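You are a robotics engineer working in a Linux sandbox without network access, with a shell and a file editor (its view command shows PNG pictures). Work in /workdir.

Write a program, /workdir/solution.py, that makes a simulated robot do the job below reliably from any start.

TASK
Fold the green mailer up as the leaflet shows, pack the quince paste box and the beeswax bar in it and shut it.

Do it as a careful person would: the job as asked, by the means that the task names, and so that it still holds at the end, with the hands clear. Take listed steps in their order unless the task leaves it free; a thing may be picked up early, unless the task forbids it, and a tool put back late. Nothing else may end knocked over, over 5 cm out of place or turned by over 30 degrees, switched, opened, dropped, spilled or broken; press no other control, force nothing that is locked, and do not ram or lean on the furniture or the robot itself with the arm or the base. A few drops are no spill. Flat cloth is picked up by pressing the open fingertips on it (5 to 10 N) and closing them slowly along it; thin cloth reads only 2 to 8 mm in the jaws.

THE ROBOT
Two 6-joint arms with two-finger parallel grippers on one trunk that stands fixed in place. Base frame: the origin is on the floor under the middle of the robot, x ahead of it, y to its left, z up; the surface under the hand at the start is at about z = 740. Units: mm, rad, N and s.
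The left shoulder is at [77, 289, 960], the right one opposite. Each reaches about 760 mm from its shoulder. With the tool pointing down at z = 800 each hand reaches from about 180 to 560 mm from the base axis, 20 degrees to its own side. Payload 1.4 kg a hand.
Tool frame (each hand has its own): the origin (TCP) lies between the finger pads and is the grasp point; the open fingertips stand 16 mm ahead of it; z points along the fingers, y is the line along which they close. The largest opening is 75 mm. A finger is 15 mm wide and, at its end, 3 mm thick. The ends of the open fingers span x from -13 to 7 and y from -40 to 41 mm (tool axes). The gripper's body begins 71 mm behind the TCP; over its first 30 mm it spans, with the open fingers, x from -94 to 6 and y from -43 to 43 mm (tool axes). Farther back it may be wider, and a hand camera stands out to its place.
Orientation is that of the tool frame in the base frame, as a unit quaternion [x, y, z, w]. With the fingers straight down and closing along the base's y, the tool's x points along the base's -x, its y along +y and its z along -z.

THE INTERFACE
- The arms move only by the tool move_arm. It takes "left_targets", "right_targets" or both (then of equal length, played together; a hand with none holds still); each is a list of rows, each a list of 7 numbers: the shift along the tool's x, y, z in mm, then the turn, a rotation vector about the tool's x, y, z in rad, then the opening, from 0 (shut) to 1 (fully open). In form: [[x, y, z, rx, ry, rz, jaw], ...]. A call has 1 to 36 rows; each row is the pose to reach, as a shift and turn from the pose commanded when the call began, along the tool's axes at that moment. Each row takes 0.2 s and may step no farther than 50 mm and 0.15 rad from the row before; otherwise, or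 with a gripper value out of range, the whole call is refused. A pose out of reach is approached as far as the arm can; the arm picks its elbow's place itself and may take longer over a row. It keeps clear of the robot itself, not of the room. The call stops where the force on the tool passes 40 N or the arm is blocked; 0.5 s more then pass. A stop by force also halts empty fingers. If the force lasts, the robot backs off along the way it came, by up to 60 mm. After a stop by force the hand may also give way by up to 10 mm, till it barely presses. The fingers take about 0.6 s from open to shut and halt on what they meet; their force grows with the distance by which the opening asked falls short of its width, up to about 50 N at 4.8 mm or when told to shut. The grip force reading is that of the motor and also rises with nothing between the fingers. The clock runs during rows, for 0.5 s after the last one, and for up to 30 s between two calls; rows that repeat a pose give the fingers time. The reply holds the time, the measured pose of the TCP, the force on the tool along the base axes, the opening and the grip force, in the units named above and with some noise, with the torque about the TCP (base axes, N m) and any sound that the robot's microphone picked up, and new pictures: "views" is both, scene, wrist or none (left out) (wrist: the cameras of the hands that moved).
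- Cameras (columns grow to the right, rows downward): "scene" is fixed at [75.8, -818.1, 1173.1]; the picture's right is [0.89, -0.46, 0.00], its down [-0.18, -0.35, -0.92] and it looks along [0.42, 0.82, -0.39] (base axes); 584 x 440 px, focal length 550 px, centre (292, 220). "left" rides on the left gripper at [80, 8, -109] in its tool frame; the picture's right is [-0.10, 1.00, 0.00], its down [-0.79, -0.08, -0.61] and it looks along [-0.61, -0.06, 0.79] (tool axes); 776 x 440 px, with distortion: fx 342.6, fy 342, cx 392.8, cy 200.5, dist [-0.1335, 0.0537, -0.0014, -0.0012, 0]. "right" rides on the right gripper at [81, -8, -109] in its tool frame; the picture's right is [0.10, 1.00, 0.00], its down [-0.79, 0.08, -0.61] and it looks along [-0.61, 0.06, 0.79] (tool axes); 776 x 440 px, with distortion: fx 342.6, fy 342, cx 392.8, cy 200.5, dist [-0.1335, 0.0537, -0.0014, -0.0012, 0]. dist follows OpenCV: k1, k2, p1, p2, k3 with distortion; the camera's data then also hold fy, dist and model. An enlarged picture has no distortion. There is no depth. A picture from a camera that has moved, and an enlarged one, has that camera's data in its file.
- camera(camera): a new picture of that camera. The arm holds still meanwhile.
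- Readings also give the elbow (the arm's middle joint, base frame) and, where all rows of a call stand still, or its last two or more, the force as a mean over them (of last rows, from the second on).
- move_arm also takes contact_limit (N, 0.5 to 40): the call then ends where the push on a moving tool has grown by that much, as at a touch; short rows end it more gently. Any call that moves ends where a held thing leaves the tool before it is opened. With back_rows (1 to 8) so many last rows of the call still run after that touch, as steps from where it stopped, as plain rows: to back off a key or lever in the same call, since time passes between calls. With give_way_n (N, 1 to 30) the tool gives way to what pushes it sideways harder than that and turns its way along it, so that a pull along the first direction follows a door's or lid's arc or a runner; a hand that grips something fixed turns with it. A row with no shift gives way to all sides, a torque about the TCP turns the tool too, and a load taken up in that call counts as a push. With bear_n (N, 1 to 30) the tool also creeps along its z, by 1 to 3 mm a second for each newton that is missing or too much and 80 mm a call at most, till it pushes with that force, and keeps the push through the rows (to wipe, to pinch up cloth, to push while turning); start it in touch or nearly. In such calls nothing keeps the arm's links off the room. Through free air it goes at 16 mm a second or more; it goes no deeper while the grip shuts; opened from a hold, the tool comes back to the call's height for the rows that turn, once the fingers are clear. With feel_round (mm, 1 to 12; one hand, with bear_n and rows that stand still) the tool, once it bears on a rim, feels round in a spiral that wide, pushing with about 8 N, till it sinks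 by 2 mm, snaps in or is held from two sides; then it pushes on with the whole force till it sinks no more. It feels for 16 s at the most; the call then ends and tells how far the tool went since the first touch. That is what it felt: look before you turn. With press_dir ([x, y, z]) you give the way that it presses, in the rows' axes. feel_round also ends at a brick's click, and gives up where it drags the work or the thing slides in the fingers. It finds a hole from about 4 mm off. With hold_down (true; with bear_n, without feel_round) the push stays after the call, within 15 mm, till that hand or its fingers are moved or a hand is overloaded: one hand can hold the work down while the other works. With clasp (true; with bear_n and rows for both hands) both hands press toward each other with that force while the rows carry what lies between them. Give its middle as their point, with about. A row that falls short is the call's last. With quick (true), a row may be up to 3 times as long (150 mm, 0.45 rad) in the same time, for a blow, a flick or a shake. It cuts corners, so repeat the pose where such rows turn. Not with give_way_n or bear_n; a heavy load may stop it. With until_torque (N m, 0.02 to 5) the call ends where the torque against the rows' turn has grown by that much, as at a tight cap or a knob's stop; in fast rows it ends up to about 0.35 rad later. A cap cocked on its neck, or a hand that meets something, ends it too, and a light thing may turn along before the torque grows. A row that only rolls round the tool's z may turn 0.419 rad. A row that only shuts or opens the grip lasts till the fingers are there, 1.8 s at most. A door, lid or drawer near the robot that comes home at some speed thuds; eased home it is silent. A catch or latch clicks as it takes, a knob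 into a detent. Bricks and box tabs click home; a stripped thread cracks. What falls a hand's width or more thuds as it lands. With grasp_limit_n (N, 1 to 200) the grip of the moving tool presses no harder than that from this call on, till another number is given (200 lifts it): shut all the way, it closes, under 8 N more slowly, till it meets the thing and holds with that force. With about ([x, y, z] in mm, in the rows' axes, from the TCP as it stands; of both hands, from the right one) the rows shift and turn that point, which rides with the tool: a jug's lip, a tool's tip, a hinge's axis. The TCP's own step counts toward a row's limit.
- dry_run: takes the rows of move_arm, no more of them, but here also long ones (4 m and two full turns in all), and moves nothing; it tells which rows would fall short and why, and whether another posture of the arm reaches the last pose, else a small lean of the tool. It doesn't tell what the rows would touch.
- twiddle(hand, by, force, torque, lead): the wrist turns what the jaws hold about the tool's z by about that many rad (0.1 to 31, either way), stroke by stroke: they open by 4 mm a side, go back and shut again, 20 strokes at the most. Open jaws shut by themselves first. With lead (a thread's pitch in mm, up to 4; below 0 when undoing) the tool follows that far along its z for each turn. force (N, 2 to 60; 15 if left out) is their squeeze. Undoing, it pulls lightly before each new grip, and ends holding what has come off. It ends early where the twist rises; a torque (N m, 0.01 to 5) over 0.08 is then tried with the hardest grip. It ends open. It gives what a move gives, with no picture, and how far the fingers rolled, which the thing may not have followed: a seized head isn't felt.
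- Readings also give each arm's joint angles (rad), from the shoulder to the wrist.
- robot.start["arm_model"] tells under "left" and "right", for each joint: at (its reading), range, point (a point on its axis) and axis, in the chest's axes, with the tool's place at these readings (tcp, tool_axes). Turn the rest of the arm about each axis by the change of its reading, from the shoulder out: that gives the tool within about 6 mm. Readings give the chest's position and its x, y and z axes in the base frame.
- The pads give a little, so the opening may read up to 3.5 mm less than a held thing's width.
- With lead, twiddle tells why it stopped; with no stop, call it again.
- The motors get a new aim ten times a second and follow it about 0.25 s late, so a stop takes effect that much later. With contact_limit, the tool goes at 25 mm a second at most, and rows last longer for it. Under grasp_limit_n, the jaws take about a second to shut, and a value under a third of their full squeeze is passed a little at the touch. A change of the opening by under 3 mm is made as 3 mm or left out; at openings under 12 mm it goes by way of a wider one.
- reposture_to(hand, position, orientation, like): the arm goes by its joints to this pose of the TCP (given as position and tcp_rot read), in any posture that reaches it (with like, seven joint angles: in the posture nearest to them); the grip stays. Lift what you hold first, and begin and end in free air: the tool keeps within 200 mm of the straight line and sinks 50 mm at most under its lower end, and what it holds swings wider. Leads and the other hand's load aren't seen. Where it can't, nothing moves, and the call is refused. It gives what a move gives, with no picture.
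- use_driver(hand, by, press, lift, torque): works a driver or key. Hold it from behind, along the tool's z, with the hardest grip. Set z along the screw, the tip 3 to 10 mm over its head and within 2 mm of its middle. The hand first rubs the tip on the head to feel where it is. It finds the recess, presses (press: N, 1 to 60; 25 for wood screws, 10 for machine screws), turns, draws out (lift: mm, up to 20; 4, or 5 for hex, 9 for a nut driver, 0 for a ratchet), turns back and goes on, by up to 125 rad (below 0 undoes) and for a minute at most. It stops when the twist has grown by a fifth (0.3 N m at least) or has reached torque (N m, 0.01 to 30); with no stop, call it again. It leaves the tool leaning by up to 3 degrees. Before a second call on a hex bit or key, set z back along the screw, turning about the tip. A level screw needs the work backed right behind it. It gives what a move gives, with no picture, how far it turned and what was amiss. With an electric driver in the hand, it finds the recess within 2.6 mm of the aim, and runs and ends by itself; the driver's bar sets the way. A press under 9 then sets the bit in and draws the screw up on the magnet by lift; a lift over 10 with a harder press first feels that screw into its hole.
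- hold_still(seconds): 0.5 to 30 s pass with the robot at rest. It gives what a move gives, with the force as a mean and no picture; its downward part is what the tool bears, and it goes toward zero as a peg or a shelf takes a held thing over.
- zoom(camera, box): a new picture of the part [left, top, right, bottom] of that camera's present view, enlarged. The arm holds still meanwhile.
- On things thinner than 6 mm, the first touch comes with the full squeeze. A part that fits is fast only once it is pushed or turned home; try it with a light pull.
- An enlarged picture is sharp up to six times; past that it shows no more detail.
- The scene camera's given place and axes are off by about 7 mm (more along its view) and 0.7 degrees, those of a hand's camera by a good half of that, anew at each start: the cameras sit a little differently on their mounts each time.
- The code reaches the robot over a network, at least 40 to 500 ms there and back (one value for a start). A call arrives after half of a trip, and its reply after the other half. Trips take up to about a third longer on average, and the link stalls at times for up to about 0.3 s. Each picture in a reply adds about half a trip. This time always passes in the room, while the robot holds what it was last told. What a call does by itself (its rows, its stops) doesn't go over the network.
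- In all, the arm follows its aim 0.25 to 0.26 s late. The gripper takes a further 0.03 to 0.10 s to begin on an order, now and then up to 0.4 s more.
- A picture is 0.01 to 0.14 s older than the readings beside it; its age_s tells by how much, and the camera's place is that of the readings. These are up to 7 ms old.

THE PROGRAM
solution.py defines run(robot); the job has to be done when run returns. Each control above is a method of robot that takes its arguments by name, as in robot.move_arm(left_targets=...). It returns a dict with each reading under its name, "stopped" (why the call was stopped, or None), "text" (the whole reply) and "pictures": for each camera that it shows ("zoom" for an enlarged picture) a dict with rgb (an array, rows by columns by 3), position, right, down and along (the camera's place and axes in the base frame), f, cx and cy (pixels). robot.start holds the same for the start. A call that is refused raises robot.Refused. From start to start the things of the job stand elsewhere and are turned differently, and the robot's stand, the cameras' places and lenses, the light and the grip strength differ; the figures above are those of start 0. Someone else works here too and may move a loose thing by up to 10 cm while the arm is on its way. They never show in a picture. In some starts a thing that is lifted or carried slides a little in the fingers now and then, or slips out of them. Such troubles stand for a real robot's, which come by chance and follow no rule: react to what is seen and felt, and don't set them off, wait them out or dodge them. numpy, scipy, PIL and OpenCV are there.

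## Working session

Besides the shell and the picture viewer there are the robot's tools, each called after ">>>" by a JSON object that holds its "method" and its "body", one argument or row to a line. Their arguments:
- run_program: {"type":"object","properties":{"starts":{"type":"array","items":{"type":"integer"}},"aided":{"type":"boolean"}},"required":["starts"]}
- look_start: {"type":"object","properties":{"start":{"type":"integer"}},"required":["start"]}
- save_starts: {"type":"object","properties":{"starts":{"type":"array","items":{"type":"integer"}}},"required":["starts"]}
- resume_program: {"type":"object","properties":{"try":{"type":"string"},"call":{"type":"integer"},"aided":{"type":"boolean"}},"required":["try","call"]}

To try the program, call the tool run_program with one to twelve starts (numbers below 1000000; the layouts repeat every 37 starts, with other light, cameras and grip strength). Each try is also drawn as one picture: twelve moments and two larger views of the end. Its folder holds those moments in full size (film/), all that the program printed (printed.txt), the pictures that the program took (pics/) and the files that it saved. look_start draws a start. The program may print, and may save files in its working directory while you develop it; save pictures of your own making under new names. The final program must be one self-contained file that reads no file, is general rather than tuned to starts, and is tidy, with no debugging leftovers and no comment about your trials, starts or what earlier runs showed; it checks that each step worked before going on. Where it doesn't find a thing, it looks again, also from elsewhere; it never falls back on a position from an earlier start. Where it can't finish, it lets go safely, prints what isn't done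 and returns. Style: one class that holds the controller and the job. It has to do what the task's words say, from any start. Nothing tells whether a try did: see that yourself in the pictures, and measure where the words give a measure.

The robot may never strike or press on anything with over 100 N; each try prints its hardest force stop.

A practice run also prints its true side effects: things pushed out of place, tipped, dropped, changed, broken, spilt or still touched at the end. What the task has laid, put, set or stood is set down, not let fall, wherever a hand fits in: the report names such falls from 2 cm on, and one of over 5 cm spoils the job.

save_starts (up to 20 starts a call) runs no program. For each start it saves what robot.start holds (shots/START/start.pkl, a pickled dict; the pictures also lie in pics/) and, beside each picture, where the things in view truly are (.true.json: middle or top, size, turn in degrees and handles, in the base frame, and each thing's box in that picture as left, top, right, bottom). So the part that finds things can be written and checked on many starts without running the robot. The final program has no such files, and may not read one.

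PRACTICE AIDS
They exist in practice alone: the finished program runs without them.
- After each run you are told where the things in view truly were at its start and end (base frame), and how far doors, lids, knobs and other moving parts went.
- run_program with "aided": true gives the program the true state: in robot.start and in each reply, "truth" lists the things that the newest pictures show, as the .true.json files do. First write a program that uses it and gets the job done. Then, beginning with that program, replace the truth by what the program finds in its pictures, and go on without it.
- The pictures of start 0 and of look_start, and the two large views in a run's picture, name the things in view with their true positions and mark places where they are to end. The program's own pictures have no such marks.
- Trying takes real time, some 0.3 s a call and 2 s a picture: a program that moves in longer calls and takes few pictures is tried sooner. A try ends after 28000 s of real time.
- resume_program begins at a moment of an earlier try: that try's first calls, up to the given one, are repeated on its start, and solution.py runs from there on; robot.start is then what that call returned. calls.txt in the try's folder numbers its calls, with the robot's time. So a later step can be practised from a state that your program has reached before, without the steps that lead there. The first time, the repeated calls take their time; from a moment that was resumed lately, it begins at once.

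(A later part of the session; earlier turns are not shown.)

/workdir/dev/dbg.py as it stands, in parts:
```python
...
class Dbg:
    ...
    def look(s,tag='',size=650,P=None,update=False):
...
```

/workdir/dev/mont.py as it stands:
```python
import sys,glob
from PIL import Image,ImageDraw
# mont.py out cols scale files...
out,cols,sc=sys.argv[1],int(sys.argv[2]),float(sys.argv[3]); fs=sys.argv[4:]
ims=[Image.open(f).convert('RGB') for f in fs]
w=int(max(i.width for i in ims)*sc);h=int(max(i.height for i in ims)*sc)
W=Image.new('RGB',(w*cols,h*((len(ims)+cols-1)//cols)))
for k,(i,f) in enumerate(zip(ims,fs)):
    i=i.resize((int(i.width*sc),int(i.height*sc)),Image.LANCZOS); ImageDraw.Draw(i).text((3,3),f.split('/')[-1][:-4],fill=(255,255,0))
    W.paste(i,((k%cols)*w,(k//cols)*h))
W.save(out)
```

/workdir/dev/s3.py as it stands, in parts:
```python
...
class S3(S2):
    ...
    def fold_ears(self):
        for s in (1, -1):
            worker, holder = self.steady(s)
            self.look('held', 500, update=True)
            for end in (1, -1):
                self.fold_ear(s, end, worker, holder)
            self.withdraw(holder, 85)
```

```bash
cd /workdir; cat dev/s3.py dev/dbg.py dev/log.sh
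```

```text
from s2 import *
class S3(S2):
    def turn_to_face(self):
        back, front = self.roles()
        self.rest(front, height=1000)
        self.roles()
        u = -30 * SIDE[back]
        tool = self.leaning(self.V, 0, 10)
        grip = self.place(self.spot(u, -61, 36), tool, 50)
        self.withdraw(back, 30)
        self.travel({back: (grip[0] + Z * 45, self.leaning(self.V, 0, 25), 50)}, 1020)
        self.trace(back, [(self.spot(u, -61, z), tool, 50) for z in (70, 36)], step=20)
        self.move({back: [(None, None, 0)]})
        print('  pinch', self.state[back + '_opening']); self.look('pinched', update=True)
        goal = np.array([np.clip(self.centre[0] + 10, 400, 425), 0, TABLE])
        turn = wrap(-90 - self.yaw)
        held, tool = self.tip(back) - self.centre, self.pose(back)[1]
        path = [(self.centre + (goal - self.centre) * t * t - X * 15 * sin(180 * t) + spin(Z, turn * t) @ held + Z * (3 if t < 1 else 0),
                 spin(Z, turn * t) @ tool, 0) for t in (0.05, 0.3, 0.55, 0.8, 0.98, 1)]
        self.trace(back, path, step=25)
        self.move({back: [(None, None, 50)]})
        self.withdraw(back, 60)
        self.look('turned', update=True)

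    def steady(self, s, force=18.0):
        """The hand of the other side presses on the base; gives (worker, holder)."""
        worker, holder = HANDS[::-s]
        self.roles()
        tool = self.leaning(s * self.U, 8, 19)
        self.travel({holder: self.place(self.spot(-42 * s, -18, 85), tool),
                     worker: self.place(self.spot(215 * s, -20, 110), self.leaning(-s * self.U, 35, 0))}, 850)
        self.hold(holder, self.spot(-42 * s, -20, CARD), tool, force, height=780)
        self.anchor = self.tip(holder)
        return worker, holder

    def ear_path(self, s, end):
        inward = -s * self.U
        path = []
        for a in (-55, -20, 20, 60, 95, 125, 145, 152 + 4 * end):
            reach = np.interp(a, (-55, 0), (48, 36))
            if end < 0:
                tool = spin(Z, s * np.interp(a, (-20, 70, 150), (-55, 0, 12))) @ self.leaning(inward, np.interp(a, (0, 90), (25, 33)), np.interp(a, (20, 90, 150), (0, 12, 5)))
            else:
                tool = spin(Z, -s * np.interp(a, (-20, 60, 135), (0, 40, 68))) @ self.leaning(inward, np.interp(a, (30, 100), (50, 44)), 0)
            path.append((self.spot(s * (95 + reach * cos(a)), end * (61 - reach * sin(a)), 22), tool, 0))
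        return path

    def fold_ear(self, s, end, worker, holder):
        path = self.ear_path(s, end)
        if end > 0:
            way = [self.place(self.spot(190 * s, v, 45), path[0][1]) for v in (self.local(self.tip(worker))[1], 105)]
        else:
            way = [self.place(self.spot(180 * s, -10, 90), path[3][1]), self.place(path[0][0] + Z * 68, path[0][1])]
        self.move({worker: way + [self.place(*path[0])]})
        self.trace(worker, path[1:], holder, limit=22, step=20)
        self.robot.hold_still(seconds=2)
        self.look('ear', 500)
        self.sync(worker)
        self.move({worker: [self.place(*p) for p in path[-3:2:-1]] + [self.place(self.spot(175 * s, 10 * end, 45), path[2][1])]}, step=25)
        self.look('ear rest', 500, update=True)
        self.anchor = self.tip(holder)

    def fold_ears(self):
        for s in (1, -1):
            worker, holder = self.steady(s)
            self.look('held', 500, update=True)
            for end in (1, -1):
                self.fold_ear(s, end, worker, holder)
            self.withdraw(holder, 85)
import sys,os,time,numpy as np
from core import *
np.set_printoptions(precision=1,suppress=True,linewidth=170)
def variant(): return int(os.getcwd().split('start')[-1])//37
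class Dbg:
    truth=None; scene=None
    def __init__(s,robot):
        st=robot.start
        class R:
            def __getattr__(_,k): return getattr(robot,k)
        r=R()
        if 'left_position' not in st: r.start={**robot.hold_still(seconds=0.5),**st}
        super().__init__(r); s.setup()
    def setup(s):
        sys.stdout=open('log.txt','w',buffering=1)
        s.truth={}; s.take(s.robot.start)
    def take(s,r):
        for t in r.get('truth',[]) or []: s.truth[t['name'].replace('green mailer ','')]=t
    def note(s):
        ex=[l for l in s.state['text'].split('\n') if l and not l.startswith(('left_','right_','time','chest','left joints allow','right joints allow','stops so far')) and 'changed by as much' not in l]
        if ex: print('  !!',s.state['time'],ex)
    def true_pose(s):
        t=s.truth['green mailer']; s.centre=np.array([*t['centre'][:2],TABLE]); s.axes=spin(Z,t['yaw'])
    def ang(s,k): return s.truth[k]['now']
    def look(s,tag='',size=650,P=None,update=False):
        if s.scene is None:
            r=s.robot.start if 'scene' in s.robot.start.get('pictures',{}) else s.robot.camera(camera='scene'); s.take(r); s.scene=r['pictures']['scene']
        if s.centre is None: s.true_pose()
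        c=s.scene; P=s.spot(0,30,60) if P is None else P
        d=np.array(P)-c['position']; z=d@c['along']; u=c['cx']+c['f']*(d@c['right'])/z; v=c['cy']+c['f']*(d@c['down'])/z
        w=min(c['f']*size/z/2,291); h=w*440/584
        u=np.clip(u,w,584-w); v=np.clip(v,h,440-h)
        r=s.robot.zoom(camera='scene',box=[int(u-w),int(v-h),int(u+w),int(v+h)]); s.take(r)
        t=s.truth['green mailer']
        print('#',tag,'t',r.get('time'),'box',t['centre'],t['yaw'],t['tilt'],{''.join(w[0] for w in k.split()):round(v['now']) for k,v in s.truth.items() if 'now' in v and abs(v['now'])>0.6})
        if update: s.true_pose()
    def show(s,tag,h,facing=None):
        a=s.local(s.tip(h,facing,True)); m=s.local(s.tip(h,facing))
        print(' ',tag,h,'tip',m,'lag',a-m,'F',np.array(s.state[h+'_contact_force'])@s.axes,'open',s.state[h+'_opening'])
    def locate(s,*a,**k): s.look('locate',update=True,size=1100)
    def find_good(s,name,*a,**k):
        t=s.truth[name]; return np.array(t['centre'],float),t['yaw']
    def close_up(s,h,facing=None,px=130,tag=''):
        sg=SIDE[h]; o=np.array([80,8*sg,-109.]); r=np.array([-.1*sg,1,0]); d=np.array([-.79,-.08*sg,-.61]); a=np.array([-.61,-.06*sg,.79])
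        p,R=s.pose(h); q=(s.tip(h,facing)-p)@R+[5,0,0]-o
        u=392.8+342*(q@r)/(q@a); v=200.5+342*(q@d)/(q@a)
        r=s.robot.zoom(camera=h,box=[int(u-px/2),int(v-px*.33),int(u+px/2),int(v+px*.33)]); s.take(r)
        t=s.truth['green mailer']
        print('#',tag,'box',t['centre'],t['yaw'],{''.join(w[0] for w in k.split()):v['now'] for k,v in s.truth.items() if 'now' in v and abs(v['now'])>0.6})
    def traced(s,h,want,facing,holder):
        a=s.local(s.tip(h,facing,True)); m=s.local(s.tip(h,facing)); I=lambda x: np.round(x).astype(int).tolist()
        print('    at',I(m),'err',I(m-s.local(want)),'lag',I(a-m),'F',I(np.array(s.state[h+'_contact_force'])@s.axes),*(('holder',I(s.local(s.tip(holder))),I(np.array(s.state[holder+'_contact_force'])@s.axes)) if holder else ()))
#!/bin/bash
# prints log of the newest run(s) and makes a montage of its zooms
cd /workdir; n=$(ls runs | sort -V | tail -1 | cut -d_ -f1); date +%H:%M
for d in runs/${n}_*; do echo == $d; cut -c1-${W:-260} $d/log.txt; grep -A8 Traceback $d/printed.txt | tail -8; done
python3 dev/mont.py pics/m.png ${1:-4} ${2:-0.7} $(for d in runs/${n}_*; do ls $d/pics/${3:-*zoom.png} | tail -${4:-12}; done)
```

```bash
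cd /workdir; cat dev/clear.py dev/d_ears.py
```

```text
import sys; sys.path.insert(0,'/workdir/dev')
from core import *
import hand as H
from scipy.spatial import cKDTree
np.set_printoptions(precision=1,suppress=True,linewidth=170)
def cloud(angles,centre,axes,s=3):
    o={}
    for n,(R,t) in folded(angles).items():
        c=np.array(NET[n][3],'f'); g=np.array([(u,v,1.5) for u in np.arange(c[:,0].min(),c[:,0].max()+.1,s) for v in np.arange(c[:,1].min(),c[:,1].max()+.1,s) if cv2.pointPolygonTest(c,(u,v),False)>=0])
        o[n]=centre+(g@R.T+t)@axes.T
    return o
def nm(n): return n if isinstance(n,str) else n[0].replace(' ','')+'+-'[n[1]<0]
def check(tag,h,way,angles,centre,axes,other=None,lim=14):
    p,R,jaw=way; A,m=H.arm(h,p,R,jaw/75); B=cloud(angles,centre,axes); out=[]
    if other: B.update({'O'+k:v for k,v in H.arm(other[0],other[1][0],other[1][1],other[1][2]/75)[0].items()})
    for n,P in B.items():
        T=cKDTree(P); d={k:T.query(v)[0].min() for k,v in A.items()}; k=min(d,key=d.get)
        if d[k]<(lim if n[0]!='O' else 30):
            i=T.query(A[k])[0].argmin(); out.append(f"{k}-{nm(n)} {d[k]:.0f}"+(f"@{np.round((A[k][i]-centre)@axes).astype(int).tolist()}" if d[k]<5 else ''))
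    low=min(v[:,2].min() for k,v in A.items() if k not in('f1','f2'))-740
    print(tag,f"slack {Core.slack(h,p,R):.2f} low {low:.0f} maxx {max(v[:,0].max() for v in A.values()):.0f}",'; '.join(out))
from clear import *
from s3 import S3
c=np.array([425,0,740.]); ax=spin(Z,-90); s=1
j=S3.__new__(S3); j.centre=c; j.axes=ax; j.roles()
base={'front':86,'back':80}
hold=('left',j.place(j.spot(-42,-20,3),j.leaning(j.U,8,19)))
G={}
def cloud1(name,a):
    if name not in G:
        cc=np.array(NET[name][3],'f'); G[name]=np.array([(u,v,1.5) for u in np.arange(96,150,2.) for v in np.arange(cc[:,1].min(),cc[:,1].max(),2) if cv2.pointPolygonTest(cc,(u,v),False)>=0])
    R,t=folded({**base,name:a})[name]; return c+(G[name]@R.T+t)@ax.T
def earangle(name,way):
    A,_=H.arm('right',way[0],way[1],0); P=np.concatenate([A[k] for k in('f1','f2','body')]); T=cKDTree(P)
    for a in range(178,-60,-2):
        g=cloud1(name,a); d,i=T.query(g)
        if d.min()<3.0: return a,np.round((g[d.argmin()]-c)@ax)
    return None,None
for end,name in ((-1,('front ear',1)),(1,('back ear',1))):
    for p in j.ear_path(1,end):
        way=j.place(*p); e,at=earangle(name,way)
        check(f'{name} -> ear {e} at {at}','right',way,{**base,('back ear',1):90,('front ear',1):-7,name:(e or 0)+12},c,ax,hold,lim=9)
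```

```bash
cd /workdir; ls runs | tail -5; ls runs/035_start0 runs/035_start0/pics; cat runs/035_start0/log.txt | cut -c1-220; cat dev/hand.py
```

```text
031_start0
032_start0
033_start0
034_start0
035_start0
runs/035_start0:
calls.txt
film
film.png
log.txt
pics
printed.txt
solution.py

runs/035_start0/pics:
117_zoom.json
117_zoom.png
127_scene.json
127_scene.png
128_zoom.json
128_zoom.png
138_zoom.json
138_zoom.png
147_zoom.json
147_zoom.png
158_zoom.json
158_zoom.png
161_zoom.json
161_zoom.png
172_zoom.json
172_zoom.png
174_zoom.json
174_zoom.png
184_zoom.json
184_zoom.png
195_zoom.json
195_zoom.png
197_zoom.json
197_zoom.png
208_zoom.json
208_zoom.png
211_zoom.json
211_zoom.png
  !! 133.9 ['left hand out of reach, approached as far as the arm can: row 6 (row 6: joint 4 at its end (1 is at the shoulder); short by 13.0 mm and 0.052 rad)']
    at [-32, -59, 68] err [-2, 2, -2] lag [2, -2, 2] F [3, -3, 0]
    at [-29, -61, 37] err [1, 0, 1] lag [1, -2, 1] F [-3, 3, 2]
  pinch 2.3
# pinched t None box [429.0, 1.0, 741.0] -8.0 0 {'bw': 81, 'fw': 89, 'lbe': -2, 'lfe': -7, 'rbe': -2, 'rfe': -7}
    at [-32, -57, 37] err [2, -1, -2] lag [-1, -3, 5] F [4, -3, 0]
    at [-63, -42, 41] err [-1, 0, 1] lag [0, -3, 4] F [3, -3, -1]
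    at [-77, -24, 40] err [0, -1, 0] lag [0, -2, 4] F [4, -3, -1]
    at [-77, 0, 41] err [-1, 0, 1] lag [1, -2, 3] F [3, -4, -1]
    at [-65, 16, 40] err [2, -1, 0] lag [-1, -1, 3] F [2, -1, -1]
    at [-64, 17, 37] err [1, -1, 1] lag [-2, 0, 2] F [3, -2, 0]
# turned t None box [432.0, -1.0, 742.0] -89.0 0 {'bw': 79, 'fw': 86, 'lbe': -2, 'lfe': -7, 'rbe': -2, 'rfe': -7}
  hold left tip [-42.4 -21.5   1.3] lag [0.4 1.5 6.7] F [-4.8 -5.6 19.7] open 0.0
# held t None box [432.0, -1.0, 741.0] -89.0 0 {'bw': 79, 'fw': 86, 'lbe': -2, 'lfe': -7, 'rbe': -2, 'rfe': -7}
    at [130, 72, 26] err [-2, -1, 0] lag [4, 1, 2] F [0, 8, -3] holder [-42, -22, 1] [-5, -5, 18]
    at [129, 51, 27] err [2, 3, 1] lag [2, -2, 1] F [0, 4, -3] holder [-42, -22, 1] [-5, -5, 19]
    at [113, 29, 26] err [1, -1, 0] lag [2, -1, 1] F [2, 4, -3] holder [-42, -22, 1] [-4, -4, 19]
    at [92, 22, 25] err [0, -4, -1] lag [2, 4, 2] F [1, 3, -3] holder [-42, -22, 1] [-3, -5, 19]
    at [78, 32, 27] err [2, 0, 1] lag [0, 5, 2] F [1, -1, -2] holder [-42, -22, 1] [-3, -4, 18]
    at [66, 42, 30] err [-2, 1, 4] lag [2, 4, -1] F [2, -3, 0] holder [-42, -22, 1] [-4, -4, 19]
    at [65, 44, 26] err [0, 0, 0] lag [2, 4, -2] F [1, -4, 2] holder [-42, -21, 1] [-4, -4, 19]
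# ear t None box [432.0, -1.0, 741.0] -89.0 0 {'bw': 74, 'fw': 86, 'lbe': -2, 'lfe': -7, 'rbe': 150, 'rfe': -7}
# ear rest t None box [432.0, -1.0, 741.0] -89.0 0 {'bw': 74, 'fw': 86, 'lbe': -2, 'lfe': -7, 'rbe': 85, 'rfe': -7}
  !! 176.2 ['stopped in row 9 (right hand): the force on the tool passed its limit at 40 N (the readings are from after the stop); the commanded pose is now the measured one']
    at [129, -75, 27] err [-2, -3, 1] lag [2, 3, -1] F [2, 0, 1] holder [-42, -20, 3] [-2, -1, 4]
    at [127, -50, 27] err [0, -2, 1] lag [2, 6, -2] F [1, -4, 2] holder [-42, -19, 3] [-1, -1, 3]
    at [114, -25, 24] err [2, 3, -2] lag [1, 3, 0] F [3, -3, 4] holder [-43, -17, 3] [-2, 0, 3]
    at [94, -22, 24] err [3, 1, -2] lag [-2, 3, 2] F [2, 3, -2] holder [-43, -17, 3] [-1, 0, 3]
    at [77, -24, 28] err [3, 4, 2] lag [-6, -1, 1] F [5, -4, 3] holder [-45, -17, 3] [-2, 0, 4]
    at [67, -33, 25] err [3, 2, -1] lag [-9, -4, 2] F [6, -1, 3] holder [-46, -17, 3] [-3, -1, 5]
    at [62, -39, 24] err [1, 0, -2] lag [-11, -4, 4] F [8, 1, 1] holder [-47, -17, 3] [-3, 0, 6]
# ear t None box [446.0, 29.0, 741.0] -71.0 0 {'bw': 73, 'fw': 91, 'lbe': -2, 'lfe': -7, 'rbe': 84, 'rfe': 53}
# ear rest t None box [446.0, 29.0, 741.0] -71.0 0 {'bw': 73, 'fw': 86, 'lbe': -2, 'lfe': -7, 'rbe': 84, 'rfe': 27}
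  hold right tip [ 43.  -21.2   6.5] lag [-1.   1.2  1.5] F [ 2.  -5.6 17.8] open 0.0
# held t None box [446.0, 29.0, 741.0] -71.0 0 {'bw': 73, 'fw': 86, 'lbe': -2, 'lfe': -7, 'rbe': 84, 'rfe': 27}
    at [-130, 75, 26] err [2, 2, 0] lag [0, 0, 2] F [1, 4, -2] holder [43, -21, 6] [3, -6, 19]
    at [-129, 53, 26] err [-2, 4, 0] lag [3, -4, 2] F [-1, 5, -2] holder [43, -21, 6] [3, -6, 18]
    at [-112, 27, 25] err [0, -3, -1] lag [3, -1, 3] F [0, 3, -2] holder [43, -21, 6] [1, -4, 18]
    at [-90, 23, 26] err [2, -3, 0] lag [1, 2, 3] F [-2, -1, -4] holder [43, -21, 6] [1, -5, 18]
    at [-75, 32, 28] err [0, 0, 2] lag [1, 3, 1] F [-1, 1, 1] holder [43, -21, 6] [0, -5, 20]
    at [-68, 41, 27] err [0, 1, 1] lag [1, 2, 0] F [-2, -1, 0] holder [43, -21, 6] [2, -4, 19]
    at [-65, 45, 26] err [0, 1, 0] lag [1, 2, 0] F [-2, -3, 2] holder [43, -21, 6] [2, -5, 18]
# ear t None box [447.0, 29.0, 741.0] -71.0 0 {'bw': 72, 'fw': 86, 'lbe': 144, 'lfe': -7, 'rbe': 84, 'rfe': 27}
# ear rest t None box [447.0, 29.0, 741.0] -71.0 0 {'bw': 72, 'fw': 86, 'lbe': 80, 'lfe': -7, 'rbe': 84, 'rfe': 27}
    at [-131, -75, 26] err [1, -2, 0] lag [-2, 2, 0] F [-1, -2, 2] holder [41, -22, 6] [3, -6, 19]
    at [-130, -51, 25] err [-2, -3, -1] lag [-1, 5, 1] F [-3, -1, 3] holder [41, -22, 6] [2, -5, 18]
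    at [-121, -31, 21] err [-8, -1, -5] lag [8, 7, 6] F [-10, -6, 7] holder [44, -18, 6] [1, -4, 19]
    at [-92, -21, 23] err [-2, 1, -3] lag [10, 6, 9] F [-7, -3, 3] holder [44, -17, 6] [2, -3, 19]
    at [-65, -16, 34] err [8, 11, 8] lag [3, -4, 2] F [-3, -2, 1] holder [44, -17, 6] [2, -3, 19]
    at [-62, -33, 28] err [3, 2, 2] lag [0, -7, 0] F [-1, -2, 2] holder [44, -17, 6] [2, -2, 18]
    at [-62, -39, 27] err [1, 0, 1] lag [-1, -8, 0] F [2, 3, -2] holder [44, -17, 6] [2, -3, 20]
# ear t None box [460.0, 26.0, 741.0] -77.0 0 {'bw': 73, 'fw': 67, 'lbe': 80, 'lfe': 172, 'rbe': 84, 'rfe': 27}
# ear rest t None box [460.0, 26.0, 741.0] -77.0 0 {'bw': 73, 'fw': 70, 'lbe': 80, 'lfe': 98, 'rbe': 84, 'rfe': 27}
import numpy as np
from kin import ik
def boxpts(lo,hi,s=8):
    g=[np.linspace(a,b,max(2,int((b-a)/s)+1)) for a,b in zip(lo,hi)]
    P=np.stack(np.meshgrid(*g,indexing='ij'),-1).reshape(-1,3)
    return P[((P==lo)|(P==hi)).any(1)]
def cyl(c,ax,r,h0,h1):
    ax=np.array(ax,float); a=np.cross(ax,[.3,.5,.8]); a/=np.linalg.norm(a); b=np.cross(ax,a)
    return np.array([c+ax*h+r*(a*np.cos(t)+b*np.sin(t)) for h in np.linspace(h0,h1,max(2,int((h1-h0)/10))) for t in np.linspace(0,6.28,20)[:-1]])
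D=[0,15,30,45,60,70,80]; XL=[-7,-16,-28,-44,-68,-94,-94]; TH=[3,5,7.5,12,18,23,25]
def finger(sg,w):
    o=[]
    for d in np.arange(0,81,4.):
        xl=np.interp(d,D,XL); t=np.interp(d,D,TH)
        for x in np.linspace(xl,7,max(3,int((7-xl)/6))):
            o+= [(x,sg*w/2,16-d),(x,sg*(w/2+t),16-d)]
    return np.array(o)
def hand(jaw,h='right'):
    s=1 if h=='left' else -1
    return dict(f1=finger(1,75*jaw),f2=finger(-1,75*jaw),body=boxpts([-80,-48,-98],[-6,48,-66]),motor=cyl(np.array([-44,0,0.]),[0,0,1],30,-195,-98),
        cam=np.r_[np.array([87,8*s,-119])+boxpts([-14]*3,[14]*3),[(x,0,-125) for x in range(-14,80,8)]])
def arm(h,p,R,jaw):
    o={k:p+v@R.T for k,v in hand(jaw,h).items()}
    q,m,E,J4,W=ik(h,p,R)
    if q is None: return o,m
    e=np.array([np.cos(q[0]),np.sin(q[0]),0]); n=np.cross([0,0,1.],e); l=(W-J4)/74; a5=np.cross(l,n)
    o['j5']=cyl(W,a5,30,30,85); o['j4']=cyl(J4,n,34,-36,36); f=(J4-E)/np.linalg.norm(J4-E); o['fore']=cyl(E+np.cross(f,n)*20,f,40,0,230)
    return o,m
if __name__=='__main__':
    import pickle,cv2,top
    from scipy.spatial.transform import Rotation as Rot
    T=[]
    for k,h in ((1,'left'),(12,'left'),(15,'right'),(19,'right'),(3,'right'),(10,'left')):
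        s=pickle.load(open(f'/workdir/shots/{k}/start.pkl','rb')); c=s['pictures']['scene']
        o,_=arm(h,np.array(s[h+'_position']),Rot.from_quat(s[h+'_tcp_rot']).as_matrix(),1)
        u,v,_=top.project(c,np.concatenate([o[k] for k in o if k!='fore'])); cu,cv=(u.min()+u.max())/2,(v.min()+v.max())/2; z=400/max(np.ptp(u),np.ptp(v))
        im=cv2.warpAffine(np.ascontiguousarray(c['rgb']),np.array([[z,0,250-z*cu],[0,z,230-z*cv]]),(500,460),flags=cv2.INTER_CUBIC)
        im=(255*(im/255)**.6).astype('u1')
        for key,P in o.items():
            u,v,_=top.project(c,P); q=np.c_[250+z*(u-cu),230+z*(v-cv)].astype('i4')
            if key in('f1','f2','cam'):
                for a in q[::3]: cv2.circle(im,tuple(map(int,a)),0,(255,255,0))
            else: cv2.polylines(im,[cv2.convexHull(q)],True,(255,0,0))
        T.append(im)
    cv2.imwrite('/workdir/pics/m.png',np.vstack([np.hstack(T[:3]),np.hstack(T[3:])])[...,::-1])
```

View /workdir/start0/pics/000_scene.png

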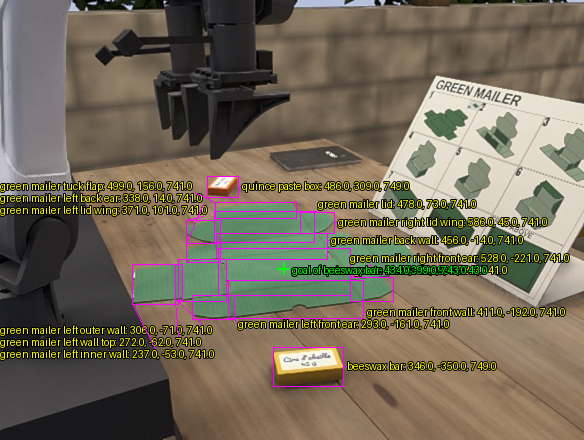

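```bash
cd /workdir; sed -i 's/np.interp(a, (-20, 70, 150), (-55, 0, 12))/np.interp(a, (-20, 70, 150), (-55, 0, 5))/' dev/s3.py
cat > solution.py <<'E'
import sys
sys.path.insert(0,'/workdir/dev')
from dbg import *
from s3 import *
class J(Dbg,S3): pass
def run(robot):
    j=J(robot); j.look('start',update=True)
    j.fold_ears()
E
cd dev; python3 d_ears.py | cut -c1-200
```

```text
('front ear', 1) -> ear -32 at [140. -90.  42.] slack 0.33 low 76 maxx 378 
('front ear', 1) -> ear -4 at [148. -65.  38.] slack 0.59 low 76 maxx 403 
('front ear', 1) -> ear 32 at [138. -34.  38.] slack 0.75 low 74 maxx 462 
('front ear', 1) -> ear 70 at [109. -22.  25.] slack 0.92 low 69 maxx 496 
('front ear', 1) -> ear 108 at [ 86. -33.  22.] slack 0.95 low 64 maxx 498 f1-frontear+ 9
('front ear', 1) -> ear 140 at [ 71. -40.  22.] slack 0.98 low 65 maxx 507 f1-frontear+ 8
('front ear', 1) -> ear 162 at [ 62. -50.  23.] slack 0.96 low 65 maxx 508 
('front ear', 1) -> ear 164 at [ 61. -51.  23.] slack 0.95 low 65 maxx 508 
('back ear', 1) -> ear -28 at [142.  91.  38.] slack 0.51 low 38 maxx 657 
('back ear', 1) -> ear 0 at [148.  66.  42.] slack 0.67 low 38 maxx 631 
('back ear', 1) -> ear 38 at [123.  41.  24.] slack 0.76 low 38 maxx 556 
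('back ear', 1) -> ear 76 at [104.  25.  25.] slack 1.02 low 42 maxx 503 
('back ear', 1) -> ear 108 at [82. 23. 23.] slack 0.74 low 47 maxx 480 
('back ear', 1) -> ear 134 at [65. 31. 24.] slack 0.52 low 48 maxx 471 body-frontear+ 6
('back ear', 1) -> ear 152 at [57. 42. 24.] slack 0.44 low 48 maxx 475 body-frontear+ 8; cam-Obody 24
('back ear', 1) -> ear 162 at [67. 54. 24.] slack 0.44 low 48 maxx 481 cam-Obody 17
```

>>> {"method": "resume_program", "body": {
  "try": "035_start0",
  "call": 113,
  "aided": true
}}

```text
start 0: the program ran to its end; ended at 232 s after 68 calls; force stops 0; side effects: none; picture: runs/036_start0/film.png
truly, at the start (base frame, mm): green mailer middle [433.0, -103.0, 741.0], turned -14.0 degrees; quince paste box middle [486.0, 309.0, 749.0], turned 53.0 degrees; green mailer inside top [434.0, -99.0, 743.0], turned -14.0 degrees; beeswax bar middle [346.0, -350.0, 749.0], turned -18.0 degrees; green mailer left lid wing middle [371.0, 101.0, 741.0], turned to 0.0 degrees (shut 90.0, open 0.0); green mailer left back ear middle [338.0, 14.0, 741.0], turned to 0.0 degrees (shut 90.0, open 0.0); green mailer left front ear middle [293.0, -161.0, 741.0], turned to -0.0 degrees (shut 90.0, open 0.0); green mailer left outer wall middle [306.0, -71.0, 741.0], turned to -0.0 degrees (shut 90.0, open 0.0); green mailer lid middle [478.0, 73.0, 741.0], turned to -0.0 degrees (shut 90.0, open 0.0); green mailer left wall top middle [272.0, -62.0, 741.0], turned to 0.0 degrees (shut 90.0, open 0.0); green mailer left inner wall middle [237.0, -53.0, 741.0], turned to 0.0 degrees (shut 90.0, open 0.0); green mailer back wall middle [456.0, -14.0, 741.0], turned to -0.0 degrees (shut 90.0, open 0.0); green mailer front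 wall middle [411.0, -192.0, 741.0], turned to 0.0 degrees (shut 90.0, open 0.0); green mailer tuck flap middle [499.0, 156.0, 741.0], turned to -0.0 degrees (shut 90.0, open 0.0); green mailer right lid wing middle [586.0, 45.0, 741.0], turned to 0.0 degrees (shut 90.0, open 0.0); green mailer right front ear middle [528.0, -221.0, 741.0], turned to -0.0 degrees (shut 90.0, open 0.0)
truly, at the end (base frame, mm): green mailer middle [432.0, -1.0, 741.0], turned -89.0 degrees; quince paste box middle [488.0, 462.0, 749.0], turned 0.0 degrees; green mailer inside top [436.0, -1.0, 743.0], turned -89.0 degrees; beeswax bar middle [491.0, -454.0, 749.0], turned 1.0 degrees; green mailer left wall top middle [428.0, 166.0, 742.0], turned to 0.0 degrees (shut 90.0, open 0.0); green mailer left inner wall middle [428.0, 201.0, 742.0], turned to -0.0 degrees (shut 90.0, open 0.0); green mailer right front ear middle [394.0, -99.0, 778.0], turned to 85.9 degrees (shut 90.0, open 0.0); green mailer left outer wall middle [429.0, 130.0, 742.0], turned to 0.0 degrees (shut 90.0, open 0.0); green mailer front wall middle [366.0, -3.0, 773.0], turned to 77.0 degrees (shut 90.0, open 0.0); green mailer left front ear middle [390.0, 93.0, 778.0], turned to 89.0 degrees (shut 90.0, open 0.0); green mailer left back ear middle [473.0, 97.0, 779.0], turned to 84.6 degrees (shut 90.0, open 0.0); green mailer right back ear middle [478.0, -96.0, 779.0], turned to 89.0 degrees (shut 90.0, open 0.0); green mailer right outer wall middle [435.0, -132.0, 742.0], turned to 0.5 degrees (shut 90.0, open 0.0); green mailer right wall top middle [436.0, -168.0, 742.0], turned to 0.0 degrees (shut 90.0, open 0.0); green mailer back wall middle [501.0, 0.0, 773.0], turned to 72.8 degrees (shut 90.0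, open 0.0); green mailer left lid wing middle [525.0, 112.0, 859.0], turned to 0.4 degrees (shut 90.0, open 0.0)
truly, parts that move: green mailer left lid wing turns from 90 (shut) to 0 (open) degrees: 0 at the start, 0 to 0.4 on the way, 0.4 at the end; green mailer left back ear turns from 90 (shut) to 0 (open) degrees: 0 at the start, -1.7 to 150.9 on the way, 84.6 at the end; green mailer left front ear turns from 90 (shut) to 0 (open) degrees: -0 at the start, -7.2 to 157.6 on the way, 89 at the end; green mailer left outer wall turns from 90 (shut) to 0 (open) degrees: -0 at the start, -0 to -0 on the way, 0 at the end; green mailer lid turns from 90 (shut) to 0 (open) degrees: -0 at the start, -0.3 to -0 on the way, -0.3 at the end; green mailer left wall top turns from 90 (shut) to 0 (open) degrees: 0 at the start, 0 to 0 on the way, 0 at the end; green mailer left inner wall turns from 90 (shut) to 0 (open) degrees: 0 at the start, 0 to 0 on the way, -0 at the end; green mailer back wall turns from 90 (shut) to 0 (open) degrees: -0 at the start, -0 to 89.2 on the way, 72.8 at the end
```

```bash
cd /workdir; bash dev/log.sh 4 0.7 '*zoom.png' 12; tail -3 runs/036_start0/calls.txt | cut -c1-200
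```

```text
17:57
== runs/036_start0
# start t None box [432.0, -1.0, 742.0] -89.0 0 {'fw': 86, 'lfe': -7, 'bw': 79, 'lbe': -2, 'rfe': -7}
  hold left tip [-43.2 -21.3   1. ] lag [1.2 1.3 7. ] F [-5.4 -6.1 18.8] open 0.0
# held t None box [432.0, -1.0, 741.0] -89.0 0 {'fw': 86, 'lfe': -7, 'bw': 79, 'lbe': -2, 'rfe': -7}
    at [131, 74, 21] err [-2, -1, -1] lag [3, 2, 2] F [1, 6, -2] holder [-43, -21, 1] [-5, -4, 19]
    at [130, 54, 24] err [1, 5, 2] lag [2, -2, -1] F [0, 6, -2] holder [-43, -21, 1] [-5, -6, 19]
    at [114, 29, 21] err [1, -1, -1] lag [1, -1, 0] F [1, 3, -3] holder [-43, -21, 1] [-3, -4, 18]
    at [91, 21, 21] err [-1, -5, -1] lag [2, 3, 2] F [1, 2, -4] holder [-43, -21, 1] [-4, -5, 19]
    at [76, 30, 22] err [1, -1, 0] lag [1, 5, 2] F [1, -1, -2] holder [-43, -21, 1] [-4, -4, 18]
    at [65, 41, 25] err [-1, 1, 3] lag [2, 4, -1] F [2, -2, 2] holder [-43, -21, 1] [-3, -5, 19]
    at [62, 47, 22] err [0, 1, 0] lag [2, 4, -1] F [2, -3, 2] holder [-43, -21, 1] [-4, -5, 19]
# ear t None box [432.0, -1.0, 741.0] -89.0 0 {'fw': 86, 'lfe': -7, 'bw': 75, 'lbe': -2, 'rfe': -7, 'rbe': 158}
# ear rest t None box [432.0, -2.0, 741.0] -89.0 0 {'fw': 86, 'lfe': -7, 'bw': 75, 'lbe': -2, 'rfe': -7, 'rbe': 89}
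    at [132, -73, 19] err [-1, 1, -3] lag [2, -1, -1] F [1, -4, 1] holder [-44, -21, 1] [-3, -5, 19]
    at [132, -52, 20] err [3, -3, -2] lag [-1, 2, 2] F [1, -5, 1] holder [-44, -21, 1] [-4, -4, 19]
    at [113, -28, 22] err [0, 1, 0] lag [-1, 1, 1] F [2, -3, 0] holder [-44, -21, 1] [-4, -3, 18]
    at [92, -22, 24] err [0, 3, 2] lag [-2, -1, 0] F [1, -1, 3] holder [-44, -21, 1] [-3, -4, 18]
    at [73, -28, 23] err [-1, 3, 1] lag [-1, -4, -1] F [2, -3, 1] holder [-44, -21, 1] [-3, -5, 19]
    at [65, -38, 22] err [-1, 2, 0] lag [0, -7, -2] F [1, 1, 2] holder [-44, -21, 1] [-4, -4, 19]
    at [65, -42, 21] err [0, 0, -1] lag [0, -7, -1] F [1, -2, 1] holder [-44, -21, 1] [-4, -4, 19]
# ear t None box [432.0, -2.0, 741.0] -89.0 0 {'fw': 77, 'lfe': -7, 'bw': 75, 'lbe': -2, 'rfe': 153, 'rbe': 89}
# ear rest t None box [432.0, -2.0, 741.0] -89.0 0 {'fw': 77, 'lfe': -7, 'bw': 75, 'lbe': -2, 'rfe': 86, 'rbe': 89}
  hold right tip [ 42.6 -19.7   6.6] lag [-0.6 -0.3  1.4] F [ 2.8 -4.  19.1] open 0.0
# held t None box [432.0, -2.0, 741.0] -89.0 0 {'fw': 77, 'lfe': -7, 'bw': 75, 'lbe': -2, 'rfe': 86, 'rbe': 89}
    at [-130, 75, 22] err [2, 1, 0] lag [-1, -1, 3] F [-1, 6, -2] holder [43, -20, 7] [3, -3, 18]
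    at [-132, 51, 23] err [-3, 3, 1] lag [2, -4, 2] F [-1, 5, -3] holder [43, -20, 6] [4, -4, 20]
    at [-112, 26, 22] err [0, -4, 0] lag [2, 0, 2] F [-1, 4, -3] holder [43, -20, 6] [2, -1, 18]
    at [-90, 23, 21] err [1, -2, -1] lag [1, 2, 3] F [0, 2, -3] holder [43, -20, 6] [2, -1, 18]
    at [-75, 29, 21] err [0, -3, -1] lag [1, 5, 4] F [-2, 0, -3] holder [43, -20, 6] [1, -1, 19]
    at [-65, 42, 27] err [1, 1, 5] lag [0, 4, 0] F [-1, 0, 1] holder [42, -20, 6] [1, -2, 19]
    at [-62, 47, 22] err [0, 0, 0] lag [0, 4, 1] F [-1, -3, 3] holder [43, -20, 6] [4, -5, 20]
# ear t None box [432.0, -1.0, 741.0] -89.0 0 {'fw': 77, 'lfe': -7, 'bw': 73, 'lbe': 151, 'rfe': 86, 'rbe': 89}
# ear rest t None box [432.0, -1.0, 741.0] -89.0 0 {'fw': 77, 'lfe': -7, 'bw': 73, 'lbe': 85, 'rfe': 86, 'rbe': 89}
    at [-134, -75, 20] err [-1, 0, -2] lag [-1, -1, 1] F [-1, -3, 1] holder [44, -19, 6] [3, -3, 19]
    at [-132, -49, 21] err [-3, -1, -1] lag [2, 0, 2] F [-1, -1, 0] holder [44, -19, 6] [1, -3, 19]
    at [-114, -29, 22] err [-1, 1, 0] lag [4, -1, 3] F [-3, -4, 0] holder [44, -19, 6] [1, -3, 19]
    at [-91, -25, 23] err [1, 1, 1] lag [4, -2, 2] F [-2, -1, 2] holder [44, -19, 6] [2, -2, 19]
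    at [-73, -28, 24] err [2, 3, 2] lag [2, -5, 1] F [-3, -4, 2] holder [44, -19, 6] [2, -2, 19]
    at [-64, -38, 23] err [2, 2, 1] lag [0, -8, 0] F [-1, -2, 1] holder [43, -19, 6] [3, -4, 20]
    at [-64, -43, 22] err [1, -1, 0] lag [0, -7, 1] F [0, 1, -1] holder [43, -19, 6] [4, -4, 20]
# ear t None box [432.0, -1.0, 741.0] -89.0 0 {'fw': 77, 'lfe': 158, 'bw': 73, 'lbe': 85, 'rfe': 86, 'rbe': 89}
# ear rest t None box [432.0, -1.0, 741.0] -89.0 0 {'fw': 77, 'lfe': 89, 'bw': 73, 'lbe': 85, 'rfe': 86, 'rbe': 89}
179 230.1 s move_arm
180 230.2 s zoom
181 231.8 s move_arm
```

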